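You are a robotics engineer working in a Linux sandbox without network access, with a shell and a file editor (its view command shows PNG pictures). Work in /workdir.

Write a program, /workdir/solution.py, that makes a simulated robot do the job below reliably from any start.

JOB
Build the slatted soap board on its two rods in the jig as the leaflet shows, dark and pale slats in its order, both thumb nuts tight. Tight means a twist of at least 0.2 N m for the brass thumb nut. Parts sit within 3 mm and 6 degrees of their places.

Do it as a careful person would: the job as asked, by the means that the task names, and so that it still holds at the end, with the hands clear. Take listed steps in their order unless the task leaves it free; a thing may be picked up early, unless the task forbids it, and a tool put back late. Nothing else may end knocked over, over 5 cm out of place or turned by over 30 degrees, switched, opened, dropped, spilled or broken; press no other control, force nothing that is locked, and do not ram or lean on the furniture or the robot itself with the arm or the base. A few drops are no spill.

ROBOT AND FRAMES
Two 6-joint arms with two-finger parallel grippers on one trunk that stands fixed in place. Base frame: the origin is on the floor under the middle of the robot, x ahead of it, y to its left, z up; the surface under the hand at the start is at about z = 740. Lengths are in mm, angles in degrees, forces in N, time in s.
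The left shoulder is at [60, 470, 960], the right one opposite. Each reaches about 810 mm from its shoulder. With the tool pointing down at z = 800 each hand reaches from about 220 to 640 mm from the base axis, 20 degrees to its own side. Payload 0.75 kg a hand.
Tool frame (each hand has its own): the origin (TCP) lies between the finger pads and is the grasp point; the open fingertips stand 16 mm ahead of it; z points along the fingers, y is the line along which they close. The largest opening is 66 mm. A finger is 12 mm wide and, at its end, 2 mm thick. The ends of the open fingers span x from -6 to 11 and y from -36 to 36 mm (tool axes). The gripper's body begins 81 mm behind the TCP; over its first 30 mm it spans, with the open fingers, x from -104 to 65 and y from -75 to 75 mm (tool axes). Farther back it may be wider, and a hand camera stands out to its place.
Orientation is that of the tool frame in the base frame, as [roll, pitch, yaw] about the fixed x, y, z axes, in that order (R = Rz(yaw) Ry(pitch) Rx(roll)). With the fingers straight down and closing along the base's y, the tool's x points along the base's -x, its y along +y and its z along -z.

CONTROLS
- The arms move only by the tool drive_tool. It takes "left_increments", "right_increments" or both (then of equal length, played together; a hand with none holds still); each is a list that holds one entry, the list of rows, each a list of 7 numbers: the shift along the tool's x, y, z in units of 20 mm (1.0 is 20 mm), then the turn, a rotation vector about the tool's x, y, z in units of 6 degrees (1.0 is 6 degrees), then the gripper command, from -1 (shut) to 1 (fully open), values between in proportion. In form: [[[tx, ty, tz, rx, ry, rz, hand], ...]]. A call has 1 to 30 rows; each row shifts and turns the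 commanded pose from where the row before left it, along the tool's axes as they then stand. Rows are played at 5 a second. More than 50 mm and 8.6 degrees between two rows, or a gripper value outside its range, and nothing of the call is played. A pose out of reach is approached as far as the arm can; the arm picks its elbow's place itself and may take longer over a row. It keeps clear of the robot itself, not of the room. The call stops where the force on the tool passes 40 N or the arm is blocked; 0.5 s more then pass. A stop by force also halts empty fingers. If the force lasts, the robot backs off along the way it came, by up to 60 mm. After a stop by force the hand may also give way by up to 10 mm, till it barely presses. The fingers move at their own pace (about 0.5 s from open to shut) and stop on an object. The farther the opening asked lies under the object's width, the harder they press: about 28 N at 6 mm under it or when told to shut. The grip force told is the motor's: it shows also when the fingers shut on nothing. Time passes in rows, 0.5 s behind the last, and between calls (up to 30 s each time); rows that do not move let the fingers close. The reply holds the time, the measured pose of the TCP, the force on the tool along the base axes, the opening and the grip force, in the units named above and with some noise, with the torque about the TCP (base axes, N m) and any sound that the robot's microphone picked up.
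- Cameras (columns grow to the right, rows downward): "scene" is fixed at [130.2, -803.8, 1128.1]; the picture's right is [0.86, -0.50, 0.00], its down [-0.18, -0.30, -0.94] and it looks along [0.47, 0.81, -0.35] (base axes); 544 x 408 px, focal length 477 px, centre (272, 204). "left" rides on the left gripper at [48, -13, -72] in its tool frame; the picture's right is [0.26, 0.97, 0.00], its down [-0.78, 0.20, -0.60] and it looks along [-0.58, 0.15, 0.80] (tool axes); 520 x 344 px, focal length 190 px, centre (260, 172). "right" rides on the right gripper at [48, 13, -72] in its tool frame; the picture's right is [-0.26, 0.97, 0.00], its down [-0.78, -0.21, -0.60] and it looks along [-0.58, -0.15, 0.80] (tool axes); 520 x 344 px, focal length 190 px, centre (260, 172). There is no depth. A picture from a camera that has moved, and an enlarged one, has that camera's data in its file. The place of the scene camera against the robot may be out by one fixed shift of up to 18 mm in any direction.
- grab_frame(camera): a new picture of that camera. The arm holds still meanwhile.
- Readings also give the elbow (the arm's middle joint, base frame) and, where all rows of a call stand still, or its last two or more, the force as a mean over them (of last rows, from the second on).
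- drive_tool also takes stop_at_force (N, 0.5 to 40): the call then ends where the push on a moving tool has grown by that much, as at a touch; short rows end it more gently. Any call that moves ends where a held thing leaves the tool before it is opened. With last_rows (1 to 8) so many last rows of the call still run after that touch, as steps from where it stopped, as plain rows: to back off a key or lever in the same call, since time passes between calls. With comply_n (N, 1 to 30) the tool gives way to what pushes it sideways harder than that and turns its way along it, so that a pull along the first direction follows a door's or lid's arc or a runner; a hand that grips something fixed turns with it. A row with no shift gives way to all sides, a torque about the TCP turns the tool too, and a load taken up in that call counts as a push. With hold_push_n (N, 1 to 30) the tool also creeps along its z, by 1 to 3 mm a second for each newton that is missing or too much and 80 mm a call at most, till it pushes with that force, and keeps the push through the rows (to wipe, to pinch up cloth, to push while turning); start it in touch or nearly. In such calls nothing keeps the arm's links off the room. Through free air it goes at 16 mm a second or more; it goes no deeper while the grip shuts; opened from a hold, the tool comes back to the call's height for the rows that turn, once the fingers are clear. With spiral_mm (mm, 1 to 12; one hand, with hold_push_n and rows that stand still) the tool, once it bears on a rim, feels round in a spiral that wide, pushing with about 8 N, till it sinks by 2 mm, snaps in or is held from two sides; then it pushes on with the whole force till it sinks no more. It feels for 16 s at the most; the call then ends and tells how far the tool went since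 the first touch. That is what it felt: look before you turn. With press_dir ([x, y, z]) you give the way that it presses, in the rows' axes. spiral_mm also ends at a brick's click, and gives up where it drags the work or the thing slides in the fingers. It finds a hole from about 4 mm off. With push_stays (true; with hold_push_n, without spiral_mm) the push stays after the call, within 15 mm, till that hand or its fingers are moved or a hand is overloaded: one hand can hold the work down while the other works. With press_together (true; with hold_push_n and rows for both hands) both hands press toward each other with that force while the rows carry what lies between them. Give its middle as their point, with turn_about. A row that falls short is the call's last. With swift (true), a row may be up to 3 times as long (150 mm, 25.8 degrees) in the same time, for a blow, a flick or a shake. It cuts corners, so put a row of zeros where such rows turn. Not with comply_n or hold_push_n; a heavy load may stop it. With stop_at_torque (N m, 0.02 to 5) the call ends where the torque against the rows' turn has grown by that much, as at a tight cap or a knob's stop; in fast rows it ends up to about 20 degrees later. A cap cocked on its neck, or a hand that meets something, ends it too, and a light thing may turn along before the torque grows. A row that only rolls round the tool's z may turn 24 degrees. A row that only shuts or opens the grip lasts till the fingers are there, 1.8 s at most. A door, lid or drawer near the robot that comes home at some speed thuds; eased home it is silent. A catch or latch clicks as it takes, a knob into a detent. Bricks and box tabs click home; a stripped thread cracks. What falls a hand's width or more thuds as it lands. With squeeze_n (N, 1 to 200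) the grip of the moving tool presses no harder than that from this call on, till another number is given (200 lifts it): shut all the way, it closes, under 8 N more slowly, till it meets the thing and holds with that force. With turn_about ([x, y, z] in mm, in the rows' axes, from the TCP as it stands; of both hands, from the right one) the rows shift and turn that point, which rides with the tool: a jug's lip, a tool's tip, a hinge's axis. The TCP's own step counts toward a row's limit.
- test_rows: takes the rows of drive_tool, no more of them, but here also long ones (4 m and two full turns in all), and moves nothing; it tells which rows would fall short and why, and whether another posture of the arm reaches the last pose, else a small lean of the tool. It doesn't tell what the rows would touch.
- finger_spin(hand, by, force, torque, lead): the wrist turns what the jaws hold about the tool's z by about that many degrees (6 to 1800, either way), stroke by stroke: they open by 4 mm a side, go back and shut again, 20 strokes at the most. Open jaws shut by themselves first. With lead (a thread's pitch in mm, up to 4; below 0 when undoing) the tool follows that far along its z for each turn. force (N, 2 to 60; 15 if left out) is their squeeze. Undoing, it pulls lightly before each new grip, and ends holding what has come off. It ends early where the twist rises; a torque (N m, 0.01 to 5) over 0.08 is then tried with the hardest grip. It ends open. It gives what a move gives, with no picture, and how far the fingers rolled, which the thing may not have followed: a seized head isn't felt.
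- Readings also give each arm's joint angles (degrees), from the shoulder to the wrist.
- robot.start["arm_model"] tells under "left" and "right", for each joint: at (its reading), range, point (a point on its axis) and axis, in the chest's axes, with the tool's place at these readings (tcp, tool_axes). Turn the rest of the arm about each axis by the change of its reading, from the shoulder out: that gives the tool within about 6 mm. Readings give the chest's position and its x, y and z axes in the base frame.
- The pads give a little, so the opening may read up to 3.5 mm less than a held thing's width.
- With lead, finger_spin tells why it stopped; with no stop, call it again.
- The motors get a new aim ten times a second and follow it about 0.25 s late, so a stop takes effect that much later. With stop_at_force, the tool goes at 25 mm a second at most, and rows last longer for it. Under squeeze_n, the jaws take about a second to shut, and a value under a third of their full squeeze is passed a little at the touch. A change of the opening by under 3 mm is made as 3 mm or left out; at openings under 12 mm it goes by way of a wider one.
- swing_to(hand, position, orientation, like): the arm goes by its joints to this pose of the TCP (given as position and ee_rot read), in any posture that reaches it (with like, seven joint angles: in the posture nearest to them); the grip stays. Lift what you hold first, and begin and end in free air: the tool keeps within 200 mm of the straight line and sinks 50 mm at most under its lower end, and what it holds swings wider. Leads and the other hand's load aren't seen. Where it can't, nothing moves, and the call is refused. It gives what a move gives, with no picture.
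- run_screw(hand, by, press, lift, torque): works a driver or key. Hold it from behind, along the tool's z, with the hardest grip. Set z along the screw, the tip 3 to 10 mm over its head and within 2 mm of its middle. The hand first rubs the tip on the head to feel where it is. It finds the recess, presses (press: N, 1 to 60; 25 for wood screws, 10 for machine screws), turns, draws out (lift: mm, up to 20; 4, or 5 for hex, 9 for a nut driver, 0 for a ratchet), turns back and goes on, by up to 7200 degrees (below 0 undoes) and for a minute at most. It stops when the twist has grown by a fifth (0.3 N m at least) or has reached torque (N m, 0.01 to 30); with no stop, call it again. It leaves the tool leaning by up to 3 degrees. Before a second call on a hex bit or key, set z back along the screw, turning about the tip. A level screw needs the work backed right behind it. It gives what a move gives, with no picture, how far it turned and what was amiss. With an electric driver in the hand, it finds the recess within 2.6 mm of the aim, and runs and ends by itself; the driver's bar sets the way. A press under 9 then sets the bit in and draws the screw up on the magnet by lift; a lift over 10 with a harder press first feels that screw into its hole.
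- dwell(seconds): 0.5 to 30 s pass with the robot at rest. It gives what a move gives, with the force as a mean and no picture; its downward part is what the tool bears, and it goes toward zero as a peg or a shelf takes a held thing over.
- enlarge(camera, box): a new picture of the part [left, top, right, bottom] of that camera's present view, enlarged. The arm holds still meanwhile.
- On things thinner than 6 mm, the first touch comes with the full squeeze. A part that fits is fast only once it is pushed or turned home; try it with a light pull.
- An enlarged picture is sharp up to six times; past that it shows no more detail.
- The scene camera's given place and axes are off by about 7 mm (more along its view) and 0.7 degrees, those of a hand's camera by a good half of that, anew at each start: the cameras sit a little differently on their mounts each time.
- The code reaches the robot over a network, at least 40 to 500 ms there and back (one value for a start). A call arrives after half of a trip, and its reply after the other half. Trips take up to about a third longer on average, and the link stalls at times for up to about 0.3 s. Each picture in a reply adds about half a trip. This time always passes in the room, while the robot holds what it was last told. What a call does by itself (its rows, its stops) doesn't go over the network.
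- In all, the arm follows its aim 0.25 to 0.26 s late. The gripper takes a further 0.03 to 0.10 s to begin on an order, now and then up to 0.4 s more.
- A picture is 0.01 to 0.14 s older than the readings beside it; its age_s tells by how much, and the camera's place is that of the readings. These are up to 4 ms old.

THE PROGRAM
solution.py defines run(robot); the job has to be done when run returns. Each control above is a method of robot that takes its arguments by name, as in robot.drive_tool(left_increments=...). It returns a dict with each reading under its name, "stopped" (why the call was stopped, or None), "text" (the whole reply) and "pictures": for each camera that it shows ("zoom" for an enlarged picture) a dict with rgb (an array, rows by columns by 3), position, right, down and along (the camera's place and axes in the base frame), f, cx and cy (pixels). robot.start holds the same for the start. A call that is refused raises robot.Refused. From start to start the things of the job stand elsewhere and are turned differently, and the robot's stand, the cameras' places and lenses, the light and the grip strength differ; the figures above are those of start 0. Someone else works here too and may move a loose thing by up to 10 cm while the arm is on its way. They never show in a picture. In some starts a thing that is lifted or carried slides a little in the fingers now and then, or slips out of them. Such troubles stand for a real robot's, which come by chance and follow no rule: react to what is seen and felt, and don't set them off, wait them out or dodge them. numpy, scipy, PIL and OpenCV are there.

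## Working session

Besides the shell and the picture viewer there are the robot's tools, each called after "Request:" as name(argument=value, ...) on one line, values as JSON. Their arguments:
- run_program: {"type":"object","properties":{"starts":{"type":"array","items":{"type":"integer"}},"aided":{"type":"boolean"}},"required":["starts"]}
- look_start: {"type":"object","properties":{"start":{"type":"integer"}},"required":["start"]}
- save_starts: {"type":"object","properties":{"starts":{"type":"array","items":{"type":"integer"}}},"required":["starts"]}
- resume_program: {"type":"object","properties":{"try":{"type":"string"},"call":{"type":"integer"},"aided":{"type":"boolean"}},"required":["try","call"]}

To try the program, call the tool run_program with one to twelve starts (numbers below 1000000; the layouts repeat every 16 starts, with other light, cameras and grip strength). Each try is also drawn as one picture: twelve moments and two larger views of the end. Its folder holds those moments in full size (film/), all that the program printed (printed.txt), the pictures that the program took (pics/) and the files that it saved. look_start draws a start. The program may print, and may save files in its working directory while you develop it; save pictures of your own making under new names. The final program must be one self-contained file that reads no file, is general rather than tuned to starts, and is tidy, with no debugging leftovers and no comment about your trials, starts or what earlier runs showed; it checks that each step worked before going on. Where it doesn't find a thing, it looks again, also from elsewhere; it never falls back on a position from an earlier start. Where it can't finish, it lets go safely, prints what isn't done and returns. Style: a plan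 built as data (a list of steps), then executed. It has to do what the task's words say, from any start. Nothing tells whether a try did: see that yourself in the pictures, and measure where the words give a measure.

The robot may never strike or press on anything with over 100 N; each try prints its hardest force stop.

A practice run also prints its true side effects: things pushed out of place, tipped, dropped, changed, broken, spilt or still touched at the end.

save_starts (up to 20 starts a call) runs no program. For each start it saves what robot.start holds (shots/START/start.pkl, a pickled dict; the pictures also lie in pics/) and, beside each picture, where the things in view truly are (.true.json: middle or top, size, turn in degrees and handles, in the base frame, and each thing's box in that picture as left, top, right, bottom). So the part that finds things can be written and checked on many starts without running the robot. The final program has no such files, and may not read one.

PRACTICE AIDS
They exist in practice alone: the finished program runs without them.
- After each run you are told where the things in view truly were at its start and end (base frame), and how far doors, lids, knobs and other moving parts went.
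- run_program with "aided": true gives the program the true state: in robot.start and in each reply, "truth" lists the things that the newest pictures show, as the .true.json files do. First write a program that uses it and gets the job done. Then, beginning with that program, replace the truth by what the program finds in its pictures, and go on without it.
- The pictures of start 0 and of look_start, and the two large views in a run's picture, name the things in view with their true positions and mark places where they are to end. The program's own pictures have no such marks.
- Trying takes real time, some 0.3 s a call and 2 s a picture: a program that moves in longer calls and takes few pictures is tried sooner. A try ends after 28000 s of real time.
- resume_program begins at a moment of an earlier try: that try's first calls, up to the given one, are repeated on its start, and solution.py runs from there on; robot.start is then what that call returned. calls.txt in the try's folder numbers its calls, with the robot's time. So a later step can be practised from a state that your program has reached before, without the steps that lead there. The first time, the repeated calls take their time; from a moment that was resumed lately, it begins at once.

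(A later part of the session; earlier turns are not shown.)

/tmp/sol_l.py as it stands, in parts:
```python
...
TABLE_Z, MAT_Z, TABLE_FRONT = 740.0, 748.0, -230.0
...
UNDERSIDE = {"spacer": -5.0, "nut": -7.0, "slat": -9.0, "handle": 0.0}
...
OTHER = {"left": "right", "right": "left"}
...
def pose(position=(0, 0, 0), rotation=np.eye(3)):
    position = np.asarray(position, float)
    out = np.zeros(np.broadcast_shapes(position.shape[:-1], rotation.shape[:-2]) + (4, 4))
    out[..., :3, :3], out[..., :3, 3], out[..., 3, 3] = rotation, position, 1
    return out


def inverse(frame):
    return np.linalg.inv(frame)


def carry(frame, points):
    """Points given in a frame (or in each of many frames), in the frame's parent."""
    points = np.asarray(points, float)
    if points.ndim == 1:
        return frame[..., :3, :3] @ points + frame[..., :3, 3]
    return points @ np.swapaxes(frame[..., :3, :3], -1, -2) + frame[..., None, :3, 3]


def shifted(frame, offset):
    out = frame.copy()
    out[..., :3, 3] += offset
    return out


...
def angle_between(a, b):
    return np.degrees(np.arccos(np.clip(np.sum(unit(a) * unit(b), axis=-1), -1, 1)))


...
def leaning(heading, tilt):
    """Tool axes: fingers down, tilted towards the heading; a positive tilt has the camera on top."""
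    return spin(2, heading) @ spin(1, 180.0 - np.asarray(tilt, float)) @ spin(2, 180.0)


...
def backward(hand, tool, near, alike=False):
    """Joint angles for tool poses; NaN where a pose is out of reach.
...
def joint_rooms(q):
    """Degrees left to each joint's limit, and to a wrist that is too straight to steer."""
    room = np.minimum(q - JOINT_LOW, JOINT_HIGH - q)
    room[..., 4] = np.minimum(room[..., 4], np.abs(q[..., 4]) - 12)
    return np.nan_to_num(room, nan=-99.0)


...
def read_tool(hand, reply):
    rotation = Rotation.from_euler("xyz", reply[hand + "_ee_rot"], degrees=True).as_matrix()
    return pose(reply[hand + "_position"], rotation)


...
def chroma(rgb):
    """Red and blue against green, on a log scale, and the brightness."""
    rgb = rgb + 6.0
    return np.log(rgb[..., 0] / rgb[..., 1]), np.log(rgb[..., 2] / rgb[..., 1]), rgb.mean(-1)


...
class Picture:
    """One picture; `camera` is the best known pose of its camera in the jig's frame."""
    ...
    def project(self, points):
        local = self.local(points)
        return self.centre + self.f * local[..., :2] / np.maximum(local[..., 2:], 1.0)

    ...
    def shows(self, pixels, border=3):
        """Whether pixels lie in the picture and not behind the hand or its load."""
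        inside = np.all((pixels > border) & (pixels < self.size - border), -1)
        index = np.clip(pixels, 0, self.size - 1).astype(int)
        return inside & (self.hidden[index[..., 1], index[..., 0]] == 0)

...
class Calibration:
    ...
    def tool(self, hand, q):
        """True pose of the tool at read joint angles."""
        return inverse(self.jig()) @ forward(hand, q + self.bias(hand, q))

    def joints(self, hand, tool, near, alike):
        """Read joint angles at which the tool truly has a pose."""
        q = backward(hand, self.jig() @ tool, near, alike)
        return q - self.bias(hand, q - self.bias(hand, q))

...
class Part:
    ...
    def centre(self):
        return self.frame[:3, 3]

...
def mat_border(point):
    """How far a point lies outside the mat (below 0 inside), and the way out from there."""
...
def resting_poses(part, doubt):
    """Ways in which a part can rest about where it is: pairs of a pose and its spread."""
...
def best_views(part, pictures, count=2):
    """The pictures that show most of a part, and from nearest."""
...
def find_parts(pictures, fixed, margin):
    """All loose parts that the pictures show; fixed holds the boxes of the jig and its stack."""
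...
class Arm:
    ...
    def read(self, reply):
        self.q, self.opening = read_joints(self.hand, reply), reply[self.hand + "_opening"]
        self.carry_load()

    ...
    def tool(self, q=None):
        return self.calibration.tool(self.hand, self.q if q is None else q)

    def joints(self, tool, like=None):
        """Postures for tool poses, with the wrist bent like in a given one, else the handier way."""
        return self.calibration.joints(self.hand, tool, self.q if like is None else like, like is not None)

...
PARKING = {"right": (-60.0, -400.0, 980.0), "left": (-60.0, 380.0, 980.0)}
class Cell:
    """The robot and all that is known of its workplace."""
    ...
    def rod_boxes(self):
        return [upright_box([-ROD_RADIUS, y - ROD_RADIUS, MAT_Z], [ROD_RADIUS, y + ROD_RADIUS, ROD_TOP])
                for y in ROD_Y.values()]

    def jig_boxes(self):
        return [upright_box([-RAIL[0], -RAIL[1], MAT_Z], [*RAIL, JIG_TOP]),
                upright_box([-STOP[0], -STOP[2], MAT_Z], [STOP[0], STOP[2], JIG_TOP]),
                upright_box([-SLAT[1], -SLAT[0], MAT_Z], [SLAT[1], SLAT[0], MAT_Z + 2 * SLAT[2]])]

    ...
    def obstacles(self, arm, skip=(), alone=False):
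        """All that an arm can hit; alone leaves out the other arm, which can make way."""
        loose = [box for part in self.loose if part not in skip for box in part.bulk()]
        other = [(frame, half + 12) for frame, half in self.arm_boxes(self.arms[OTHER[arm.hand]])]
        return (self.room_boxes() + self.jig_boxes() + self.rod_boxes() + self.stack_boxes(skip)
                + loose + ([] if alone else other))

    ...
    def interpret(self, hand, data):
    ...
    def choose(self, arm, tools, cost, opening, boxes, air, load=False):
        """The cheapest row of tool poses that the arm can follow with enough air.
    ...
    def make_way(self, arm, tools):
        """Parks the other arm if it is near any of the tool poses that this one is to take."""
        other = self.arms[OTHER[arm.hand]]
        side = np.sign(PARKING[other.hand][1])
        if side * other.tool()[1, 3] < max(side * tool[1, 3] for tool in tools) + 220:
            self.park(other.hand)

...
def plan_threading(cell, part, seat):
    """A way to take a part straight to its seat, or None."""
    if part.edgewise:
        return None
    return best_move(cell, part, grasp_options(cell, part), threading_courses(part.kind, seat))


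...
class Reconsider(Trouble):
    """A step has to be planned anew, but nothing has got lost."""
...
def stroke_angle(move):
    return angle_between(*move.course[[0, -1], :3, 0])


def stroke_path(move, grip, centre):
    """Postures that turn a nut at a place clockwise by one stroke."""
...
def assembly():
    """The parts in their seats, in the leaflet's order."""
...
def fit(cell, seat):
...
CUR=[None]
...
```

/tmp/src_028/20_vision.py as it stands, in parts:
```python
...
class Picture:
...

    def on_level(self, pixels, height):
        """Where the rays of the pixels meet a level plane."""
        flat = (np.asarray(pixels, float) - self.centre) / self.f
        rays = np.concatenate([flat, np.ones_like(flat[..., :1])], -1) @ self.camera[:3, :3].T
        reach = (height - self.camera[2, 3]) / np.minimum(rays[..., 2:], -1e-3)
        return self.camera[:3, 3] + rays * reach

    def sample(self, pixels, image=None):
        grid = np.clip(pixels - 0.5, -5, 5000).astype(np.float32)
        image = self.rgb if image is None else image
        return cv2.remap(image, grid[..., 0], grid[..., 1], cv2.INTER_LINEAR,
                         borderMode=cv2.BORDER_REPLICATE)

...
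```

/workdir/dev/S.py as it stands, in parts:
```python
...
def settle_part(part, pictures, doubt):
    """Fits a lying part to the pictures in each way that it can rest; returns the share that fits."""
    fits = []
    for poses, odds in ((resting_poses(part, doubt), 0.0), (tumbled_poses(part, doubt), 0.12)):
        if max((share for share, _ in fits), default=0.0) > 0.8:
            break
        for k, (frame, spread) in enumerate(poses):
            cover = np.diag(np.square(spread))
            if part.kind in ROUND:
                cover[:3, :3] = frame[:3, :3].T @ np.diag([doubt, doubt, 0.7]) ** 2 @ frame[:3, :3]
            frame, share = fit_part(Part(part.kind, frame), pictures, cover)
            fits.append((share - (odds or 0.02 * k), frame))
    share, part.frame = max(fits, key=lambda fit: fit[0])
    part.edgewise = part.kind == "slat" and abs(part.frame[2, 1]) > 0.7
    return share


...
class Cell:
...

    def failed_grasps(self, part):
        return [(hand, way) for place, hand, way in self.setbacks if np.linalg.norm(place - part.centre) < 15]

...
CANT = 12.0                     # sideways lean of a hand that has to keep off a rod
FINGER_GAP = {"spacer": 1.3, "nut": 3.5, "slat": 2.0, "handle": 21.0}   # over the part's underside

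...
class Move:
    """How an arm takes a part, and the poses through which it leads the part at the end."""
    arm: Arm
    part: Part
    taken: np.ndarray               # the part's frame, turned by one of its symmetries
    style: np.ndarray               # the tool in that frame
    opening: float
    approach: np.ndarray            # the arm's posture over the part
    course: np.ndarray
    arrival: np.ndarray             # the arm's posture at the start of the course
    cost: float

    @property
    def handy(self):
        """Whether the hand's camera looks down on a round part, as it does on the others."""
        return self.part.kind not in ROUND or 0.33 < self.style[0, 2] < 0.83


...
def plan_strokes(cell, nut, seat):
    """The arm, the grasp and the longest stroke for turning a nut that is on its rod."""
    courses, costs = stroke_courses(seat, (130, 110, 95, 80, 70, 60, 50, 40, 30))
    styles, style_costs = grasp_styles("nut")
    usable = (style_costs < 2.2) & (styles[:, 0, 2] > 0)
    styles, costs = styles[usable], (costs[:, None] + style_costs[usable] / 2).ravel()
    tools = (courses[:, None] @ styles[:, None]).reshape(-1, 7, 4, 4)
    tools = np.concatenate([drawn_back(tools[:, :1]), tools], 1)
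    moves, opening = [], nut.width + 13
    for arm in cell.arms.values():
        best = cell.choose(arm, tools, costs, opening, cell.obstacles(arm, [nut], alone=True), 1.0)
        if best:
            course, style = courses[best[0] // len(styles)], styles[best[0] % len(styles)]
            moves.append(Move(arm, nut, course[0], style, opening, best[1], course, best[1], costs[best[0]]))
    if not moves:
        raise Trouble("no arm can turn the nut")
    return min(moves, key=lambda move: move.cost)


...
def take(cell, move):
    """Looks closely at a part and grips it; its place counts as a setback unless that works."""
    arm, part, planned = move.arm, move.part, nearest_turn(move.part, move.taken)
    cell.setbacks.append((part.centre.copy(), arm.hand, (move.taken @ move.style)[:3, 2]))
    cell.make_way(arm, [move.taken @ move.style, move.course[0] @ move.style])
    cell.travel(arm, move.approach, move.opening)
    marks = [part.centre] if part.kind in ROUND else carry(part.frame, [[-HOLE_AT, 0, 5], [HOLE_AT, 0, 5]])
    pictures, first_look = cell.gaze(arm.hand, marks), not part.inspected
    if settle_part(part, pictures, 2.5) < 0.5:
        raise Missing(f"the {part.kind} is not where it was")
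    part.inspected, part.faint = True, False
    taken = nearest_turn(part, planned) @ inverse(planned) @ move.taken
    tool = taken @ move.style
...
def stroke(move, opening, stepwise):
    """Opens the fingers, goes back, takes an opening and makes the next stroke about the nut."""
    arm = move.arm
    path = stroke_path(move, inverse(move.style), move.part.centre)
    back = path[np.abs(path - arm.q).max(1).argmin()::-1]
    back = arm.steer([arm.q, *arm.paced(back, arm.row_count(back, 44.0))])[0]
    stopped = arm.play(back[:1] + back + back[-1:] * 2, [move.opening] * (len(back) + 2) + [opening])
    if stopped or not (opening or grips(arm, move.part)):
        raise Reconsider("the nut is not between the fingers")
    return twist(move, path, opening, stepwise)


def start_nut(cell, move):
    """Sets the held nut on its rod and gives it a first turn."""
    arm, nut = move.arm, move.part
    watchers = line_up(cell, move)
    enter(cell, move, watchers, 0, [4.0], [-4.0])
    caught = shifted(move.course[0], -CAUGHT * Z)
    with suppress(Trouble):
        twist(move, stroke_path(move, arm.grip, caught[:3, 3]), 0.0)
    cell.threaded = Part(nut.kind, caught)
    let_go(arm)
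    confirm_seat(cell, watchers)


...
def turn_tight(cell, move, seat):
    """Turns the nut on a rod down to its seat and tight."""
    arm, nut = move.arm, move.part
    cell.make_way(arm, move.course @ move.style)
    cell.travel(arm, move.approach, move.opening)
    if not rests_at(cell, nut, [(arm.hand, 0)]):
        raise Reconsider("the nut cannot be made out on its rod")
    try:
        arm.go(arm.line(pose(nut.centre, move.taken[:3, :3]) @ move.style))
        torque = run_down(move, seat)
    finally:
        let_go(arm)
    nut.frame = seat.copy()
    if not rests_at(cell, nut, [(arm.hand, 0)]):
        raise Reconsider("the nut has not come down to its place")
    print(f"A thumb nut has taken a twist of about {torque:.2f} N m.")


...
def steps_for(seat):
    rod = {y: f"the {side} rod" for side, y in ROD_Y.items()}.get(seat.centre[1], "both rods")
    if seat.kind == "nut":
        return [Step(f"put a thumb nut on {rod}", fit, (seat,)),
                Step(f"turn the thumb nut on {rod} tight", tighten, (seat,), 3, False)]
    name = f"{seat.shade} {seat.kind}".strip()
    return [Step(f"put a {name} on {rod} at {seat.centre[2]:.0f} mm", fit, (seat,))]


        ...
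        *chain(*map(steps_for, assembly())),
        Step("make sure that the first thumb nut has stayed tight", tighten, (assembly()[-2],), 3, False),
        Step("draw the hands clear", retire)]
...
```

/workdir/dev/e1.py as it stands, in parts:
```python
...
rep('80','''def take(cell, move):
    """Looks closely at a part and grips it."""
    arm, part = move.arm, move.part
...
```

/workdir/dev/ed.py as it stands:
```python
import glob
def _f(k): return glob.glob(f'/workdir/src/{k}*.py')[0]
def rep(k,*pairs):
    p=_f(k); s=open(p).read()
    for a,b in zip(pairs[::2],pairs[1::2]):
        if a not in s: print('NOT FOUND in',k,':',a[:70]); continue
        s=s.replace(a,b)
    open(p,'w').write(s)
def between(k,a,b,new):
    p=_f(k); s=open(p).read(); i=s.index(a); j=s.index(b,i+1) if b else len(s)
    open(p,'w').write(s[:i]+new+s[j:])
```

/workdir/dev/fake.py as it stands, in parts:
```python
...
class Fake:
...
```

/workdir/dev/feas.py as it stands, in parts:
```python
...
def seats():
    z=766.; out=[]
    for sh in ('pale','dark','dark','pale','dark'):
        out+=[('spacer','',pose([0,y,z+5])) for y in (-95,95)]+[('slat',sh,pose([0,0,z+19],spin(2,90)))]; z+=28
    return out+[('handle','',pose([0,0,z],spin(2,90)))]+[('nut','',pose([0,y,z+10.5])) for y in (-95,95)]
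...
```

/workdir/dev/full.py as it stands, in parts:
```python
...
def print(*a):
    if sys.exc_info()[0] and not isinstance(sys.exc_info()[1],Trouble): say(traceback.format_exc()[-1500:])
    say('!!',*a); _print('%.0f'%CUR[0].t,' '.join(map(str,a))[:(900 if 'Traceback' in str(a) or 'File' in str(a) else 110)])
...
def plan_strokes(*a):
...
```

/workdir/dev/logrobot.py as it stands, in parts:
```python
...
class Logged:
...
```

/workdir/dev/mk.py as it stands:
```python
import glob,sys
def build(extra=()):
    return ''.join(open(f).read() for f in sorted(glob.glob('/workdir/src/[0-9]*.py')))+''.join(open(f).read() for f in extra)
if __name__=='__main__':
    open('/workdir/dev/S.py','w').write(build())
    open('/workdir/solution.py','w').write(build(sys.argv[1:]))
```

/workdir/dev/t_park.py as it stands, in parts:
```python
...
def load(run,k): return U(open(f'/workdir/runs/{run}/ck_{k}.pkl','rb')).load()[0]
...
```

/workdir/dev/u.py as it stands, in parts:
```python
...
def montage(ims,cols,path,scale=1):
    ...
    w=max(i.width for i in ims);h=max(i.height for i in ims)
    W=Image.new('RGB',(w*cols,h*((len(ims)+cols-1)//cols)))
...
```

```bash
cd /workdir/dev; cat > /tmp/e.py <<'E'
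import sys; sys.path.insert(0,'/workdir/dev')
from ed import *
rep('70','''FINGER_GAP = {''','''NUT_RISES = (3.0, 4.5, 2.0)     # by which turning fingers keep higher, off the handle; one after the other
FINGER_GAP = {''','''    cost: float

    @property
    def handy''','''    cost: float
    trim: float = 0.0               # by which the hand has to aim higher to start a stroke at its height

    @property
    def handy''','''    """The arm, the grasp and the longest stroke for turning a nut that is on its rod."""
''','''    """The arm, the grasp and the longest stroke for turning a nut that is on its rod.

    After a setback the fingers come at another height and, if they can, from another way.
    """
    failed = cell.failed_grasps(nut)
''','''    styles, costs = styles[usable], (costs[:, None] + style_costs[usable] / 2).ravel()
''','''    styles = shifted(styles[usable], NUT_RISES[len(failed) % len(NUT_RISES)] * Z)
    costs = (costs[:, None] + style_costs[usable] / 2).ravel()
''','''        best = cell.choose(arm, tools, costs, opening, cell.obstacles(arm, [nut], alone=True), 1.0)
''','''        own = costs + sum(angle_between(tools[:, 1, :3, 2], way) < 12 for hand, way in failed if hand == arm.hand)
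        best = cell.choose(arm, tools, own, opening, cell.obstacles(arm, [nut], alone=True), 1.0)
''','''best[1], course, best[1], costs[best[0]]))''','''best[1], course, best[1], own[best[0]]))''')
rep('60','''    def failed_grasps(self, part):''','''    def risk(self, move):
        """Lists a grasp as a setback, which is to be struck off when it has worked."""
        self.setbacks.append((move.part.centre.copy(), move.arm.hand, (move.taken @ move.style)[:3, 2]))

    def failed_grasps(self, part):''')
rep('80','''    """Looks closely at a part and grips it; its place counts as a setback unless that works."""''','''    """Looks closely at a part and grips it."""''',
'''    cell.setbacks.append((part.centre.copy(), arm.hand, (move.taken @ move.style)[:3, 2]))
''','''    cell.risk(move)
''','''    path = stroke_path(move, inverse(move.style), move.part.centre)
''','''    path = stroke_path(move, inverse(move.style), move.part.centre + move.trim * Z)
''','''        raise Reconsider("the nut is not between the fingers")
    return twist''','''        raise Reconsider(stopped or f"the fingers stand {arm.opening:.0f} mm apart and do not hold the nut")
    if not opening:
        sunk = arm.tool(path[0])[2, 3] - move.trim - arm.tool()[2, 3]
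        move.trim = np.clip(move.trim + sunk / 2, -4, 4)
    return twist''','''    arm, nut = move.arm, move.part
    cell.make_way(arm, move.course @ move.style)
''','''    arm, nut = move.arm, move.part
    cell.risk(move)
    cell.make_way(arm, move.course @ move.style)
''','''        raise Reconsider("the nut has not come down to its place")
''','''        raise Reconsider("the nut has not come down to its place")
    cell.setbacks.pop()
''')
rep('90','tighten, (seat,), 3, False)','tighten, (seat,), 6, False)','tighten, (assembly()[-2],), 3, False)','tighten, (assembly()[-2],), 6, False)')
s=open('/workdir/src/20_vision.py').read()
i=s.index('    def on_level('); j=s.index('    def sample(')
open('/workdir/src/20_vision.py','w').write(s[:i]+s[j:])
E
python3 /tmp/e.py; python3 mk.py logrobot.py full.py; cat > t_st.py <<'E'
from t_park import *
from fake import Fake
import os
os.chdir('/tmp'); np.set_printoptions(precision=1,suppress=True,linewidth=170)
for n in map(int,sys.argv[1:]):
    F=m.Logged(Fake(n)); c=m.Cell(F); seats=m.assembly(); c.stack=seats
    for nut in seats[-2:]:
        c.setbacks=[]; out=[]
        for k in range(5):
            mv=m.plan_strokes(c,nut,nut.frame); T=mv.taken@mv.style; c.risk(mv)
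            tips=m.carry(T,np.array([[x,y,16] for x in(-1.1,8.4) for y in(-13,13)]))
            out.append('%s st%.0f t%.0f h%.0f z%.1f'%(mv.arm.hand[0],m.stroke_angle(mv),np.degrees(np.arcsin(mv.style[0,2])),np.degrees(np.arctan2(T[1,2],T[0,2])),tips[:,2].min()-910))
        print(n,int(nut.centre[1]),' | '.join(out))
E
export OMP_NUM_THREADS=1; (python3 t_st.py 0 1 2 4 > /tmp/a.txt 2>&1 & python3 t_st.py 6 8 10 > /tmp/b.txt 2>&1; wait); cat /tmp/a.txt /tmp/b.txt
cd ..; python3 - <<'E'
import cv2,numpy as np,glob,os
ims=[]
fs=sorted(glob.glob('runs/028_start3014/film/*.png'))
for f in fs[:9]:
    im=cv2.resize(cv2.imread(f),(600,450)); cv2.putText(im,os.path.basename(f),(4,16),0,.6,(0,255,255),2); ims.append(im)
cv2.imwrite('dev/m.png',np.vstack([np.hstack(ims[i:i+3]) for i in range(0,9,3)]))
E
grep -n "grab_frame" runs/028_start3014/calls.txt | awk -F'[: ]' '{printf "%s@%.0f ", $2,$3}' | cut -c1-1500
```

```text
0 -95 r st70 t34 h115 z5.5 | r st70 t38 h15 z7.0 | r st60 t46 h110 z4.5 | r st80 t22 h120 z5.5 | r st50 t38 h95 z7.0
0 95 r st40 t46 h30 z5.5 | r st40 t38 h90 z7.0 | l st40 t50 h-60 z4.5 | l st40 t46 h-0 z5.5 | r st40 t46 h30 z7.0
1 -95 r st70 t34 h115 z5.5 | r st70 t38 h15 z7.0 | r st80 t22 h130 z4.5 | r st80 t26 h20 z5.5 | r st70 t34 h115 z7.0
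1 95 l st50 t46 h-55 z5.5 | r st50 t42 h35 z7.0 | l st50 t50 h15 z4.5 | l st50 t58 h-65 z5.5 | r st50 t38 h105 z7.0
2 -95 r st60 t38 h110 z5.5 | r st70 t26 h125 z7.0 | r st70 t34 h25 z4.5 | r st70 t46 h125 z5.5 | r st60 t38 h110 z7.0
2 95 l st60 t42 h-60 z5.5 | l st50 t30 h-65 z7.0 | l st60 t46 h30 z4.5 | l st60 t42 h-60 z5.5 | l st50 t38 h15 z7.0
4 -95 r st80 t30 h120 z5.5 | r st70 t42 h115 z7.0 | r st70 t34 h5 z4.5 | r st80 t30 h120 z5.5 | r st70 t18 h115 z7.0
4 95 r st60 t34 h110 z5.5 | r st60 t42 h30 z7.0 | r st50 t30 h25 z4.5 | r st60 t34 h110 z5.5 | r st60 t42 h30 z7.0
6 -95 r st60 t42 h100 z5.5 | r st50 t42 h15 z7.0 | r st60 t42 h100 z4.5 | r st50 t30 h95 z5.5 | r st50 t42 h15 z7.0
6 95 l st40 t46 h-50 z5.5 | l st40 t50 h10 z7.0 | l st40 t46 h-50 z4.5 | l st40 t50 h10 z5.5 | l st40 t46 h-50 z7.0
8 -95 r st60 t42 h100 z5.5 | r st60 t38 h10 z7.0 | r st50 t30 h95 z4.5 | r st60 t42 h100 z5.5 | r st50 t54 h95 z7.0
8 95 l st30 t54 h-55 z5.5 | l st40 t54 h-0 z7.0 | r st30 t58 h25 z4.5 | l st30 t54 h-55 z5.5 | l st40 t54 h-0 z7.0
10 -95 r st60 t38 h120 z5.5 | r st70 t26 h125 z7.0 | r st60 t38 h30 z4.5 | r st70 t50 h125 z5.5 | r st60 t38 h120 z7.0
10 95 l st70 t38 h-55 z5.5 | l st70 t38 h35 z7.0 | l st60 t26 h-60 z4.5 | l st60 t50 h-60 z5.5 | l st50 t38 h-75 z7.0
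7@18 9@21 11@24 13@26 17@33 19@36 21@39 26@57 33@72 38@78 43@90 51@104 56@110 61@120 69@134 79@149 83@159 91@170 101@185 104@189 116@212 118@212 135@237 137@238 145@255 152@268 162@282 165@286 170@294 180@308 187@328 195@350 197@351 214@374 216@375 221@385 230@402 240@416 246@428 251@436 261@450 265@457 267@460 269@462 273@470 275@472 277@476 279@479 282@488 292@508 294@509 312@535 314@536 317@540 323@549 332@561 338@573 341@576 346@585 356@599 363@618 372@641 374@642 389@662 391@663 394@670 397@678 405@695 413@705 419@718 424@727 432@741 441@752 445@760 454@777 456@778 475@805 477@805 483@817 493@833 495@834 501@842 509@852 516@860 524@870 531@879 537@887 542@893 544@894 547@900 550@906 553@913 559@926 569@940 572@944 676@1188 682@1204 685@1209 690@1216 695@1223 701@1240 707@1250 717@1264 720@1270 815@1500 829@1520 856@1578 893@1624 
```

View /workdir/dev/m.png

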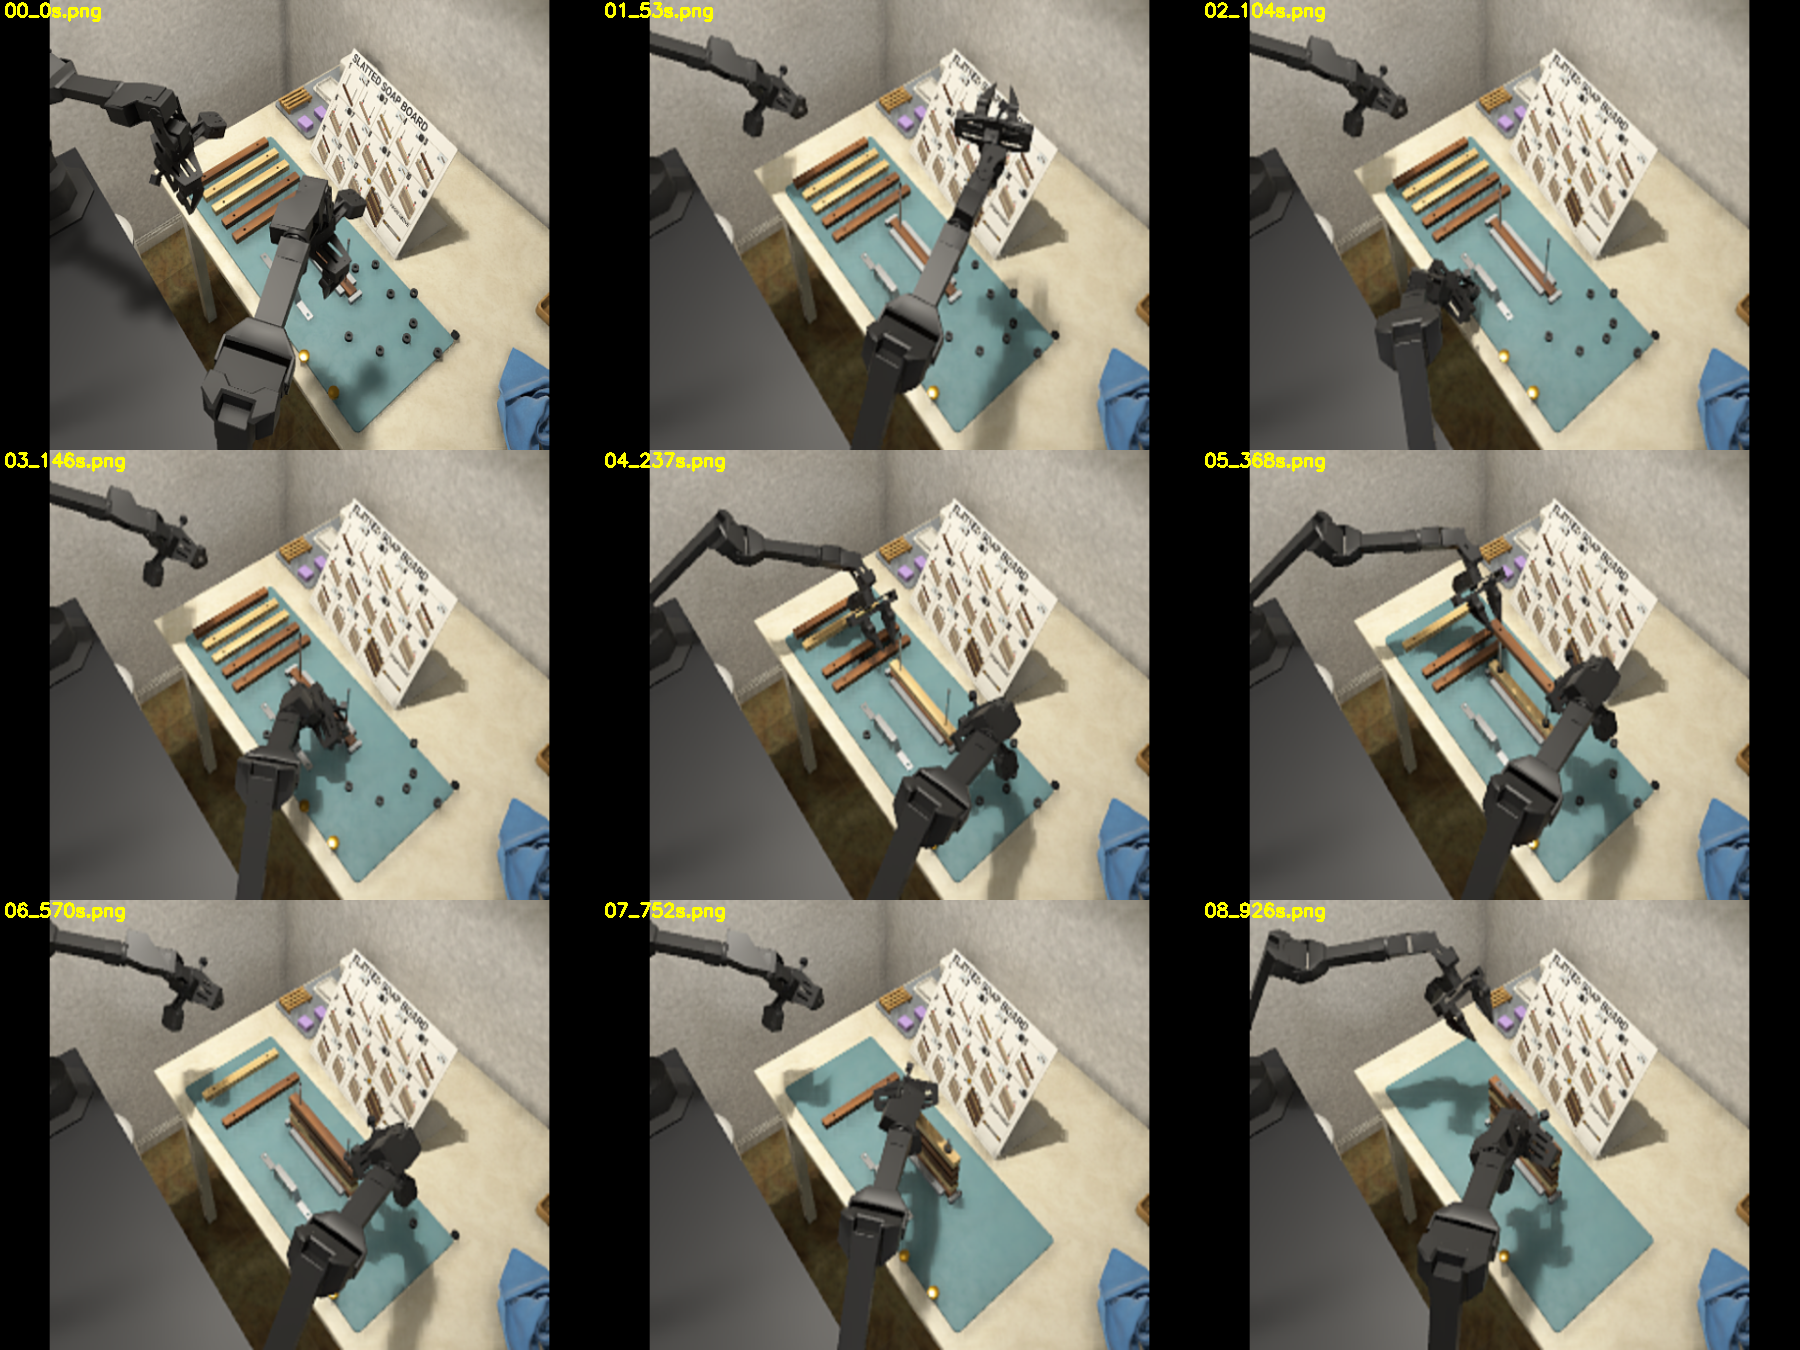

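Request:
save_starts(starts=[3014,3004])

```text
shots/3014: start.pkl, pics/000_scene.true.json, pics/000_right.true.json, pics/000_left.true.json
shots/3004: start.pkl, pics/000_scene.true.json, pics/000_right.true.json, pics/000_left.true.json
```

```bash
cd /workdir/dev; cat > rp.py <<'E'
"""replay the pictures of a plain run through the calibration, list the parts of a survey"""
from t_park import *
import glob,os,u,cv2,time
np.set_printoptions(precision=1,suppress=True,linewidth=170)
run=sys.argv[1]; n=run.split('start')[1]
start=pickle.load(open(f'/workdir/shots/{n}/start.pkl','rb'))
class R: pass
r=R(); r.start=start; r.n=0; r.t=0; m.CUR[0]=r
c=m.Cell(r)
lens={h:m.inverse(m.read_tool(h,start))@m.Picture(start['pictures'][h]).told for h in c.arms}
fs=[f[:-4] for f in sorted(glob.glob(f'/workdir/runs/{run}/pics/*.png'),key=lambda f:int(os.path.basename(f).split('_')[0])) if 'scene' not in f and not os.path.basename(f).startswith('000_')]
P=[]
for f in fs[:7]:
    h=f.split('_')[-1]; d=u.load(f); T=m.Picture(d).told@m.inverse(lens[h]); a=c.arms[h]
    best=None
    for way in (1,-1):
        q=m.backward(h,T,way*np.ones(6),True)
        if m.joint_rooms(q).min()>-3 and (best is None or abs(q-a.q).max()<abs(best-a.q).max()): best=q
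    a.q=best; a.opening=66.; o=c.arms[m.OTHER[h]]
    if len(P)==0: o.q=o.joints(m.pose(m.PARKING[o.hand],m.leaning(0,36)))
    p=c.interpret(h,d); p.n=len(P); P.append(p); print(os.path.basename(f),best,p.counts.tolist() if p.counts is not None else None)
parts=m.find_parts(P,c.jig_boxes()+c.rod_boxes(),38); c.loose=parts
for p in parts:
    if p.kind=='slat':
        V=m.best_views(p,P); pts=m.carry(p.frame,[[x,0,9] for x in range(-85,86,5)])
        print(p.shade,p.centre,p.frame[:3,0].round(2).tolist(),p.frame[:3,2].round(2).tolist(),p.edgewise,[(v.n,'%.2f'%np.median(m.chroma(v.sample(v.project(pts)[None])[0][v.shows(v.project(pts))])[0])) for v in V])
seats=m.assembly()
for k in (5,8):
    c.stack=seats[:k]; c.loose=[p for p in parts if not(p.kind=='slat' and abs(p.centre[1]-293)<10)]
    print(k,[(int(p.centre[1]),(lambda mv:mv and (mv.arm.hand,round(mv.cost,1)))(m.plan_threading(c,p,seats[k].frame))) for p in c.loose if p.kind=='slat'])
u.montage([np.clip(p.rgb,0,255).astype(np.uint8) for p in P[:3]+P[-1:]],2,'/workdir/dev/m.png')
E
python3 rp.py 028_start3014
```

```text
009_left [ -32.7   18.3   95.2 -149.1  -40.2  -51.5] [[162, 184], [56, 76], [98, 101], [95, 104]]
012_left [ -49.    -5.1  125.3 -138.2  -41.7  -76.7] [[85, 126], [128, 129], [56, 96], [95, 104]]
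014_left [ -20.6    0.7  118.7 -143.4  -35.3  -61.2] [[171, 176], [24, 24], [9, 9], [84, 104]]
017_right [ 14.    9.2 107.5  21.   28.6 152.7] [[178, 194], [110, 110], [103, 103], [101, 104]]
022_right [ 41.3 -13.6 134.4 143.4 -39.5  70.5] [[93, 107], [132, 133], [89, 98], [104, 104]]
024_right [ 62.3  18.9  92.4 144.3 -58.2  82.4] [[91, 145], [127, 127], [103, 103], [99, 104]]
027_right [ 44.5  45.7  46.  155.2 -65.5  53.4] [[202, 223], [92, 92], [68, 92], [96, 104]]
dark [-29.8 401.6 757.5] [1.0, -0.0, -0.0] [0.0, 0.0, 1.0] False [(2, '0.26'), (0, '0.31')]
pale [-35.  298.9 767.1] [1.0, -0.0, -0.0] [0.0, 0.01, 1.0] False [(0, '0.12'), (2, '0.14')]
pale [-29.9 352.5 757.7] [1.0, -0.0, 0.0] [-0.0, -0.0, 1.0] False [(0, '0.13'), (2, '0.10')]
dark [-27.9 243.2 753.4] [1.0, -0.0, 0.0] [-0.0, -0.0, 1.0] False [(0, '0.28'), (5, '0.35')]
dark [-28.  188.4 753.2] [1.0, 0.0, 0.0] [-0.0, 0.0, 1.0] False [(0, '0.31'), (5, '0.34')]
5 [(401, ('left', np.float64(1.2))), (352, ('left', np.float64(1.1))), (243, None), (188, None)]
8 [(401, ('left', np.float64(0.9))), (352, ('left', np.float64(0.8))), (243, None), (188, None)]
```

```bash
cd /workdir/dev; cat > /tmp/e.py <<'E'
import sys; sys.path.insert(0,'/workdir/dev')
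from ed import *
rep('40','''    share, part.frame = max(fits, key=lambda fit: fit[0])
''','''    share, part.frame = max(fits, key=lambda fit: fit[0])
    if mat_border(part.centre)[0] < -6 and part.centre[2] + UNDERSIDE[part.kind] < MAT_Z - 1.5:
        part.frame = resting_poses(part, doubt)[0][0]       # nothing lies sunk into the mat
''')
E
python3 /tmp/e.py; python3 mk.py logrobot.py full.py; python3 rp.py 028_start3014 | tail -7; export OMP_NUM_THREADS=1; (python3 dry.py 0 1 3 4 5 > /tmp/a.txt 2>&1 & python3 dry.py 6 7 8 10 > /tmp/b.txt 2>&1; wait); cat /tmp/a.txt /tmp/b.txt | grep -v "take spacer\|shift to\|^ *[0-9]* #[0-9]* !! A thumb\|^[0-9]* A thumb\|!! The soap" | cut -c1-170; cd ..;  grep -n "grab_frame" runs/028_start3004/calls.txt | awk -F'[: ]' '{printf "%s@%.0f ", $2,$3}' | cut -c1-600; echo; ls runs/028_start3004/pics | grep png | sort -n | sed -n 50,110p | tr '\n' ' '
```

```text
dark [-29.8 401.6 757.5] [1.0, -0.0, -0.0] [0.0, 0.0, 1.0] False [(2, '0.26'), (0, '0.31')]
pale [-35.  298.9 767.1] [1.0, -0.0, -0.0] [0.0, 0.01, 1.0] False [(0, '0.12'), (2, '0.14')]
pale [-29.9 352.5 757.7] [1.0, -0.0, 0.0] [-0.0, -0.0, 1.0] False [(0, '0.13'), (2, '0.10')]
dark [-27.9 243.2 757. ] [1.0, -0.0, 0.0] [0.0, 0.0, 1.0] False [(0, '0.28'), (5, '0.35')]
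dark [-28.  188.4 757. ] [1.0, 0.0, 0.0] [0.0, 0.0, 1.0] False [(0, '0.32'), (5, '0.34')]
5 [(401, ('left', np.float64(1.2))), (352, ('left', np.float64(1.1))), (243, ('left', np.float64(1.0))), (188, ('left', np.float64(1.0)))]
8 [(401, ('left', np.float64(0.9))), (352, ('left', np.float64(0.8))), (243, ('left', np.float64(0.7))), (188, ('left', np.float64(0.7)))]
981 The soap board is built and both thumb nuts are tight.
start 0 t 980.8000000000349 cpu 17.486894130706787
    715 #433   strokes right 70 tilt 34
    826 #503   strokes right 40 tilt 46
    882 #540   strokes right 70 tilt 34
1065 The soap board is built and both thumb nuts are tight.
start 1 t 1065.0000000000423 cpu 19.019554138183594
    784 #462   strokes right 70 tilt 34
    890 #530   strokes left 50 tilt 46
    963 #576   strokes right 70 tilt 34
989 The soap board is built and both thumb nuts are tight.
start 3 t 989.1000000000344 cpu 14.123546361923218
    685 #412   strokes right 70 tilt 34
    827 #498   strokes left 50 tilt 42
    892 #541   strokes right 70 tilt 34
1025 The soap board is built and both thumb nuts are tight.
start 4 t 1024.9000000000394 cpu 18.076013326644897
    736 #448   strokes right 80 tilt 30
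    846 #517   strokes right 60 tilt 42
    920 #565   strokes right 80 tilt 30
958 The soap board is built and both thumb nuts are tight.
start 5 t 958.2000000000309 cpu 12.87445592880249
    677 #414   strokes right 70 tilt 34
    783 #482   strokes left 50 tilt 42
    856 #528   strokes right 70 tilt 34
1049 The soap board is built and both thumb nuts are tight.
start 6 t 1049.4000000000449 cpu 19.34402894973755
    757 #462   strokes right 60 tilt 42
    901 #547   strokes left 40 tilt 50
    959 #584   strokes right 60 tilt 42
1065 The soap board is built and both thumb nuts are tight.
start 7 t 1064.800000000045 cpu 19.717711687088013
    808 #481   strokes right 70 tilt 34
    910 #548   strokes right 40 tilt 46
    966 #585   strokes right 70 tilt 34
1009 The soap board is built and both thumb nuts are tight.
start 8 t 1009.30000000004 cpu 18.51018261909485
    761 #454   strokes right 60 tilt 42
    864 #519   strokes left 30 tilt 50
    919 #554   strokes right 60 tilt 42
1038 The soap board is built and both thumb nuts are tight.
start 10 t 1037.6000000000424 cpu 19.25464367866516
    753 #440   strokes right 60 tilt 38
    878 #520   strokes left 60 tilt 38
    947 #566   strokes right 60 tilt 38
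7@17 9@19 11@22 15@28 17@31 19@34 21@36 25@50 32@62 42@75 47@85 55@98 65@110 69@118 79@137 81@138 98@160 100@161 106@172 112@180 121@192 124@196 130@205 140@217 145@228 155@247 157@248 166@260 171@266 176@278 178@280 180@283 184@289 186@292 188@294 190@297 195@311 204@327 206@328 225@354 227@354 231@360 233@360 241@376 249@388 259@402 262@405 267@413 277@426 281@436 289@451 291@452 310@477 312@477 315@482 320@489 329@501 336@517 342@529 352@542 356@548 364@565 366@566 384@589 386@590 390@600 398@616 407@628 413@639 418@647 426@657 432@670 439@684 441@684 458@706 460@707 466@719 476@735 478@736

164_zoom.png 168_right.png 169_zoom.png 174_left.png 175_zoom.png 185_left.png 186_zoom.png 187_right.png 188_zoom.png 194_zoom.png 195_zoom.png 197_left.png 198_zoom.png 203_left.png 208_left.png 210_left.png 213_left.png 217_right.png 219_right.png 221_right.png 224_right.png 229_left.png 230_zoom.png 239_left.png 240_zoom.png 241_right.png 242_zoom.png 248_zoom.png 249_zoom.png 254_zoom.png 255_zoom.png 262_left.png 263_zoom.png 264_right.png 265_zoom.png 268_left.png 269_zoom.png 270_right.png 271_zoom.png 279_right.png 280_zoom.png 287_right.png 288_zoom.png 294_zoom.png 298_right.png 299_zoom.png 301_right.png 302_zoom.png 306_right.png 307_zoom.png 313_zoom.png 317_right.png 318_zoom.png 321_left.png 322_zoom.png 330_left.png 331_zoom.png 332_right.png 333_zoom.png 338_zoom.png 339_zoom.png 
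```

```bash
cd /workdir; python3 - <<'E'
import cv2,numpy as np
ims=[]
for n in '174_left 175_zoom 185_left 186_zoom 187_right 188_zoom 194_zoom 195_zoom 197_left 198_zoom 203_left 208_left'.split():
    im=cv2.resize(cv2.imread(f'runs/028_start3004/pics/{n}.png'),(480,318)); cv2.putText(im,n,(4,16),0,.6,(0,255,255),2); ims.append(im)
cv2.imwrite('dev/m.png',np.vstack([np.hstack(ims[i:i+4]) for i in range(0,12,4)]))
E
sed -n 143,168p runs/028_start3004/calls.txt | tr '\n' ';'
```

```text
143 225.2 s drive_tool;144 228.1 s drive_tool;145 228.2 s grab_frame;146 228.4 s enlarge;147 230.7 s drive_tool;148 232.5 s drive_tool;149 233.9 s drive_tool;150 235.3 s drive_tool;151 239.0 s drive_tool;152 240.2 s swing_to;153 243.7 s drive_tool;154 247.1 s drive_tool;155 247.2 s grab_frame;156 247.7 s enlarge;157 248.1 s grab_frame;158 248.3 s enlarge;159 251.2 s drive_tool;160 252.6 s drive_tool;161 254.0 s drive_tool;162 255.9 s drive_tool;163 256.0 s enlarge;164 256.5 s enlarge;165 259.8 s drive_tool;166 259.9 s grab_frame;167 260.4 s enlarge;168 262.9 s drive_tool;
```

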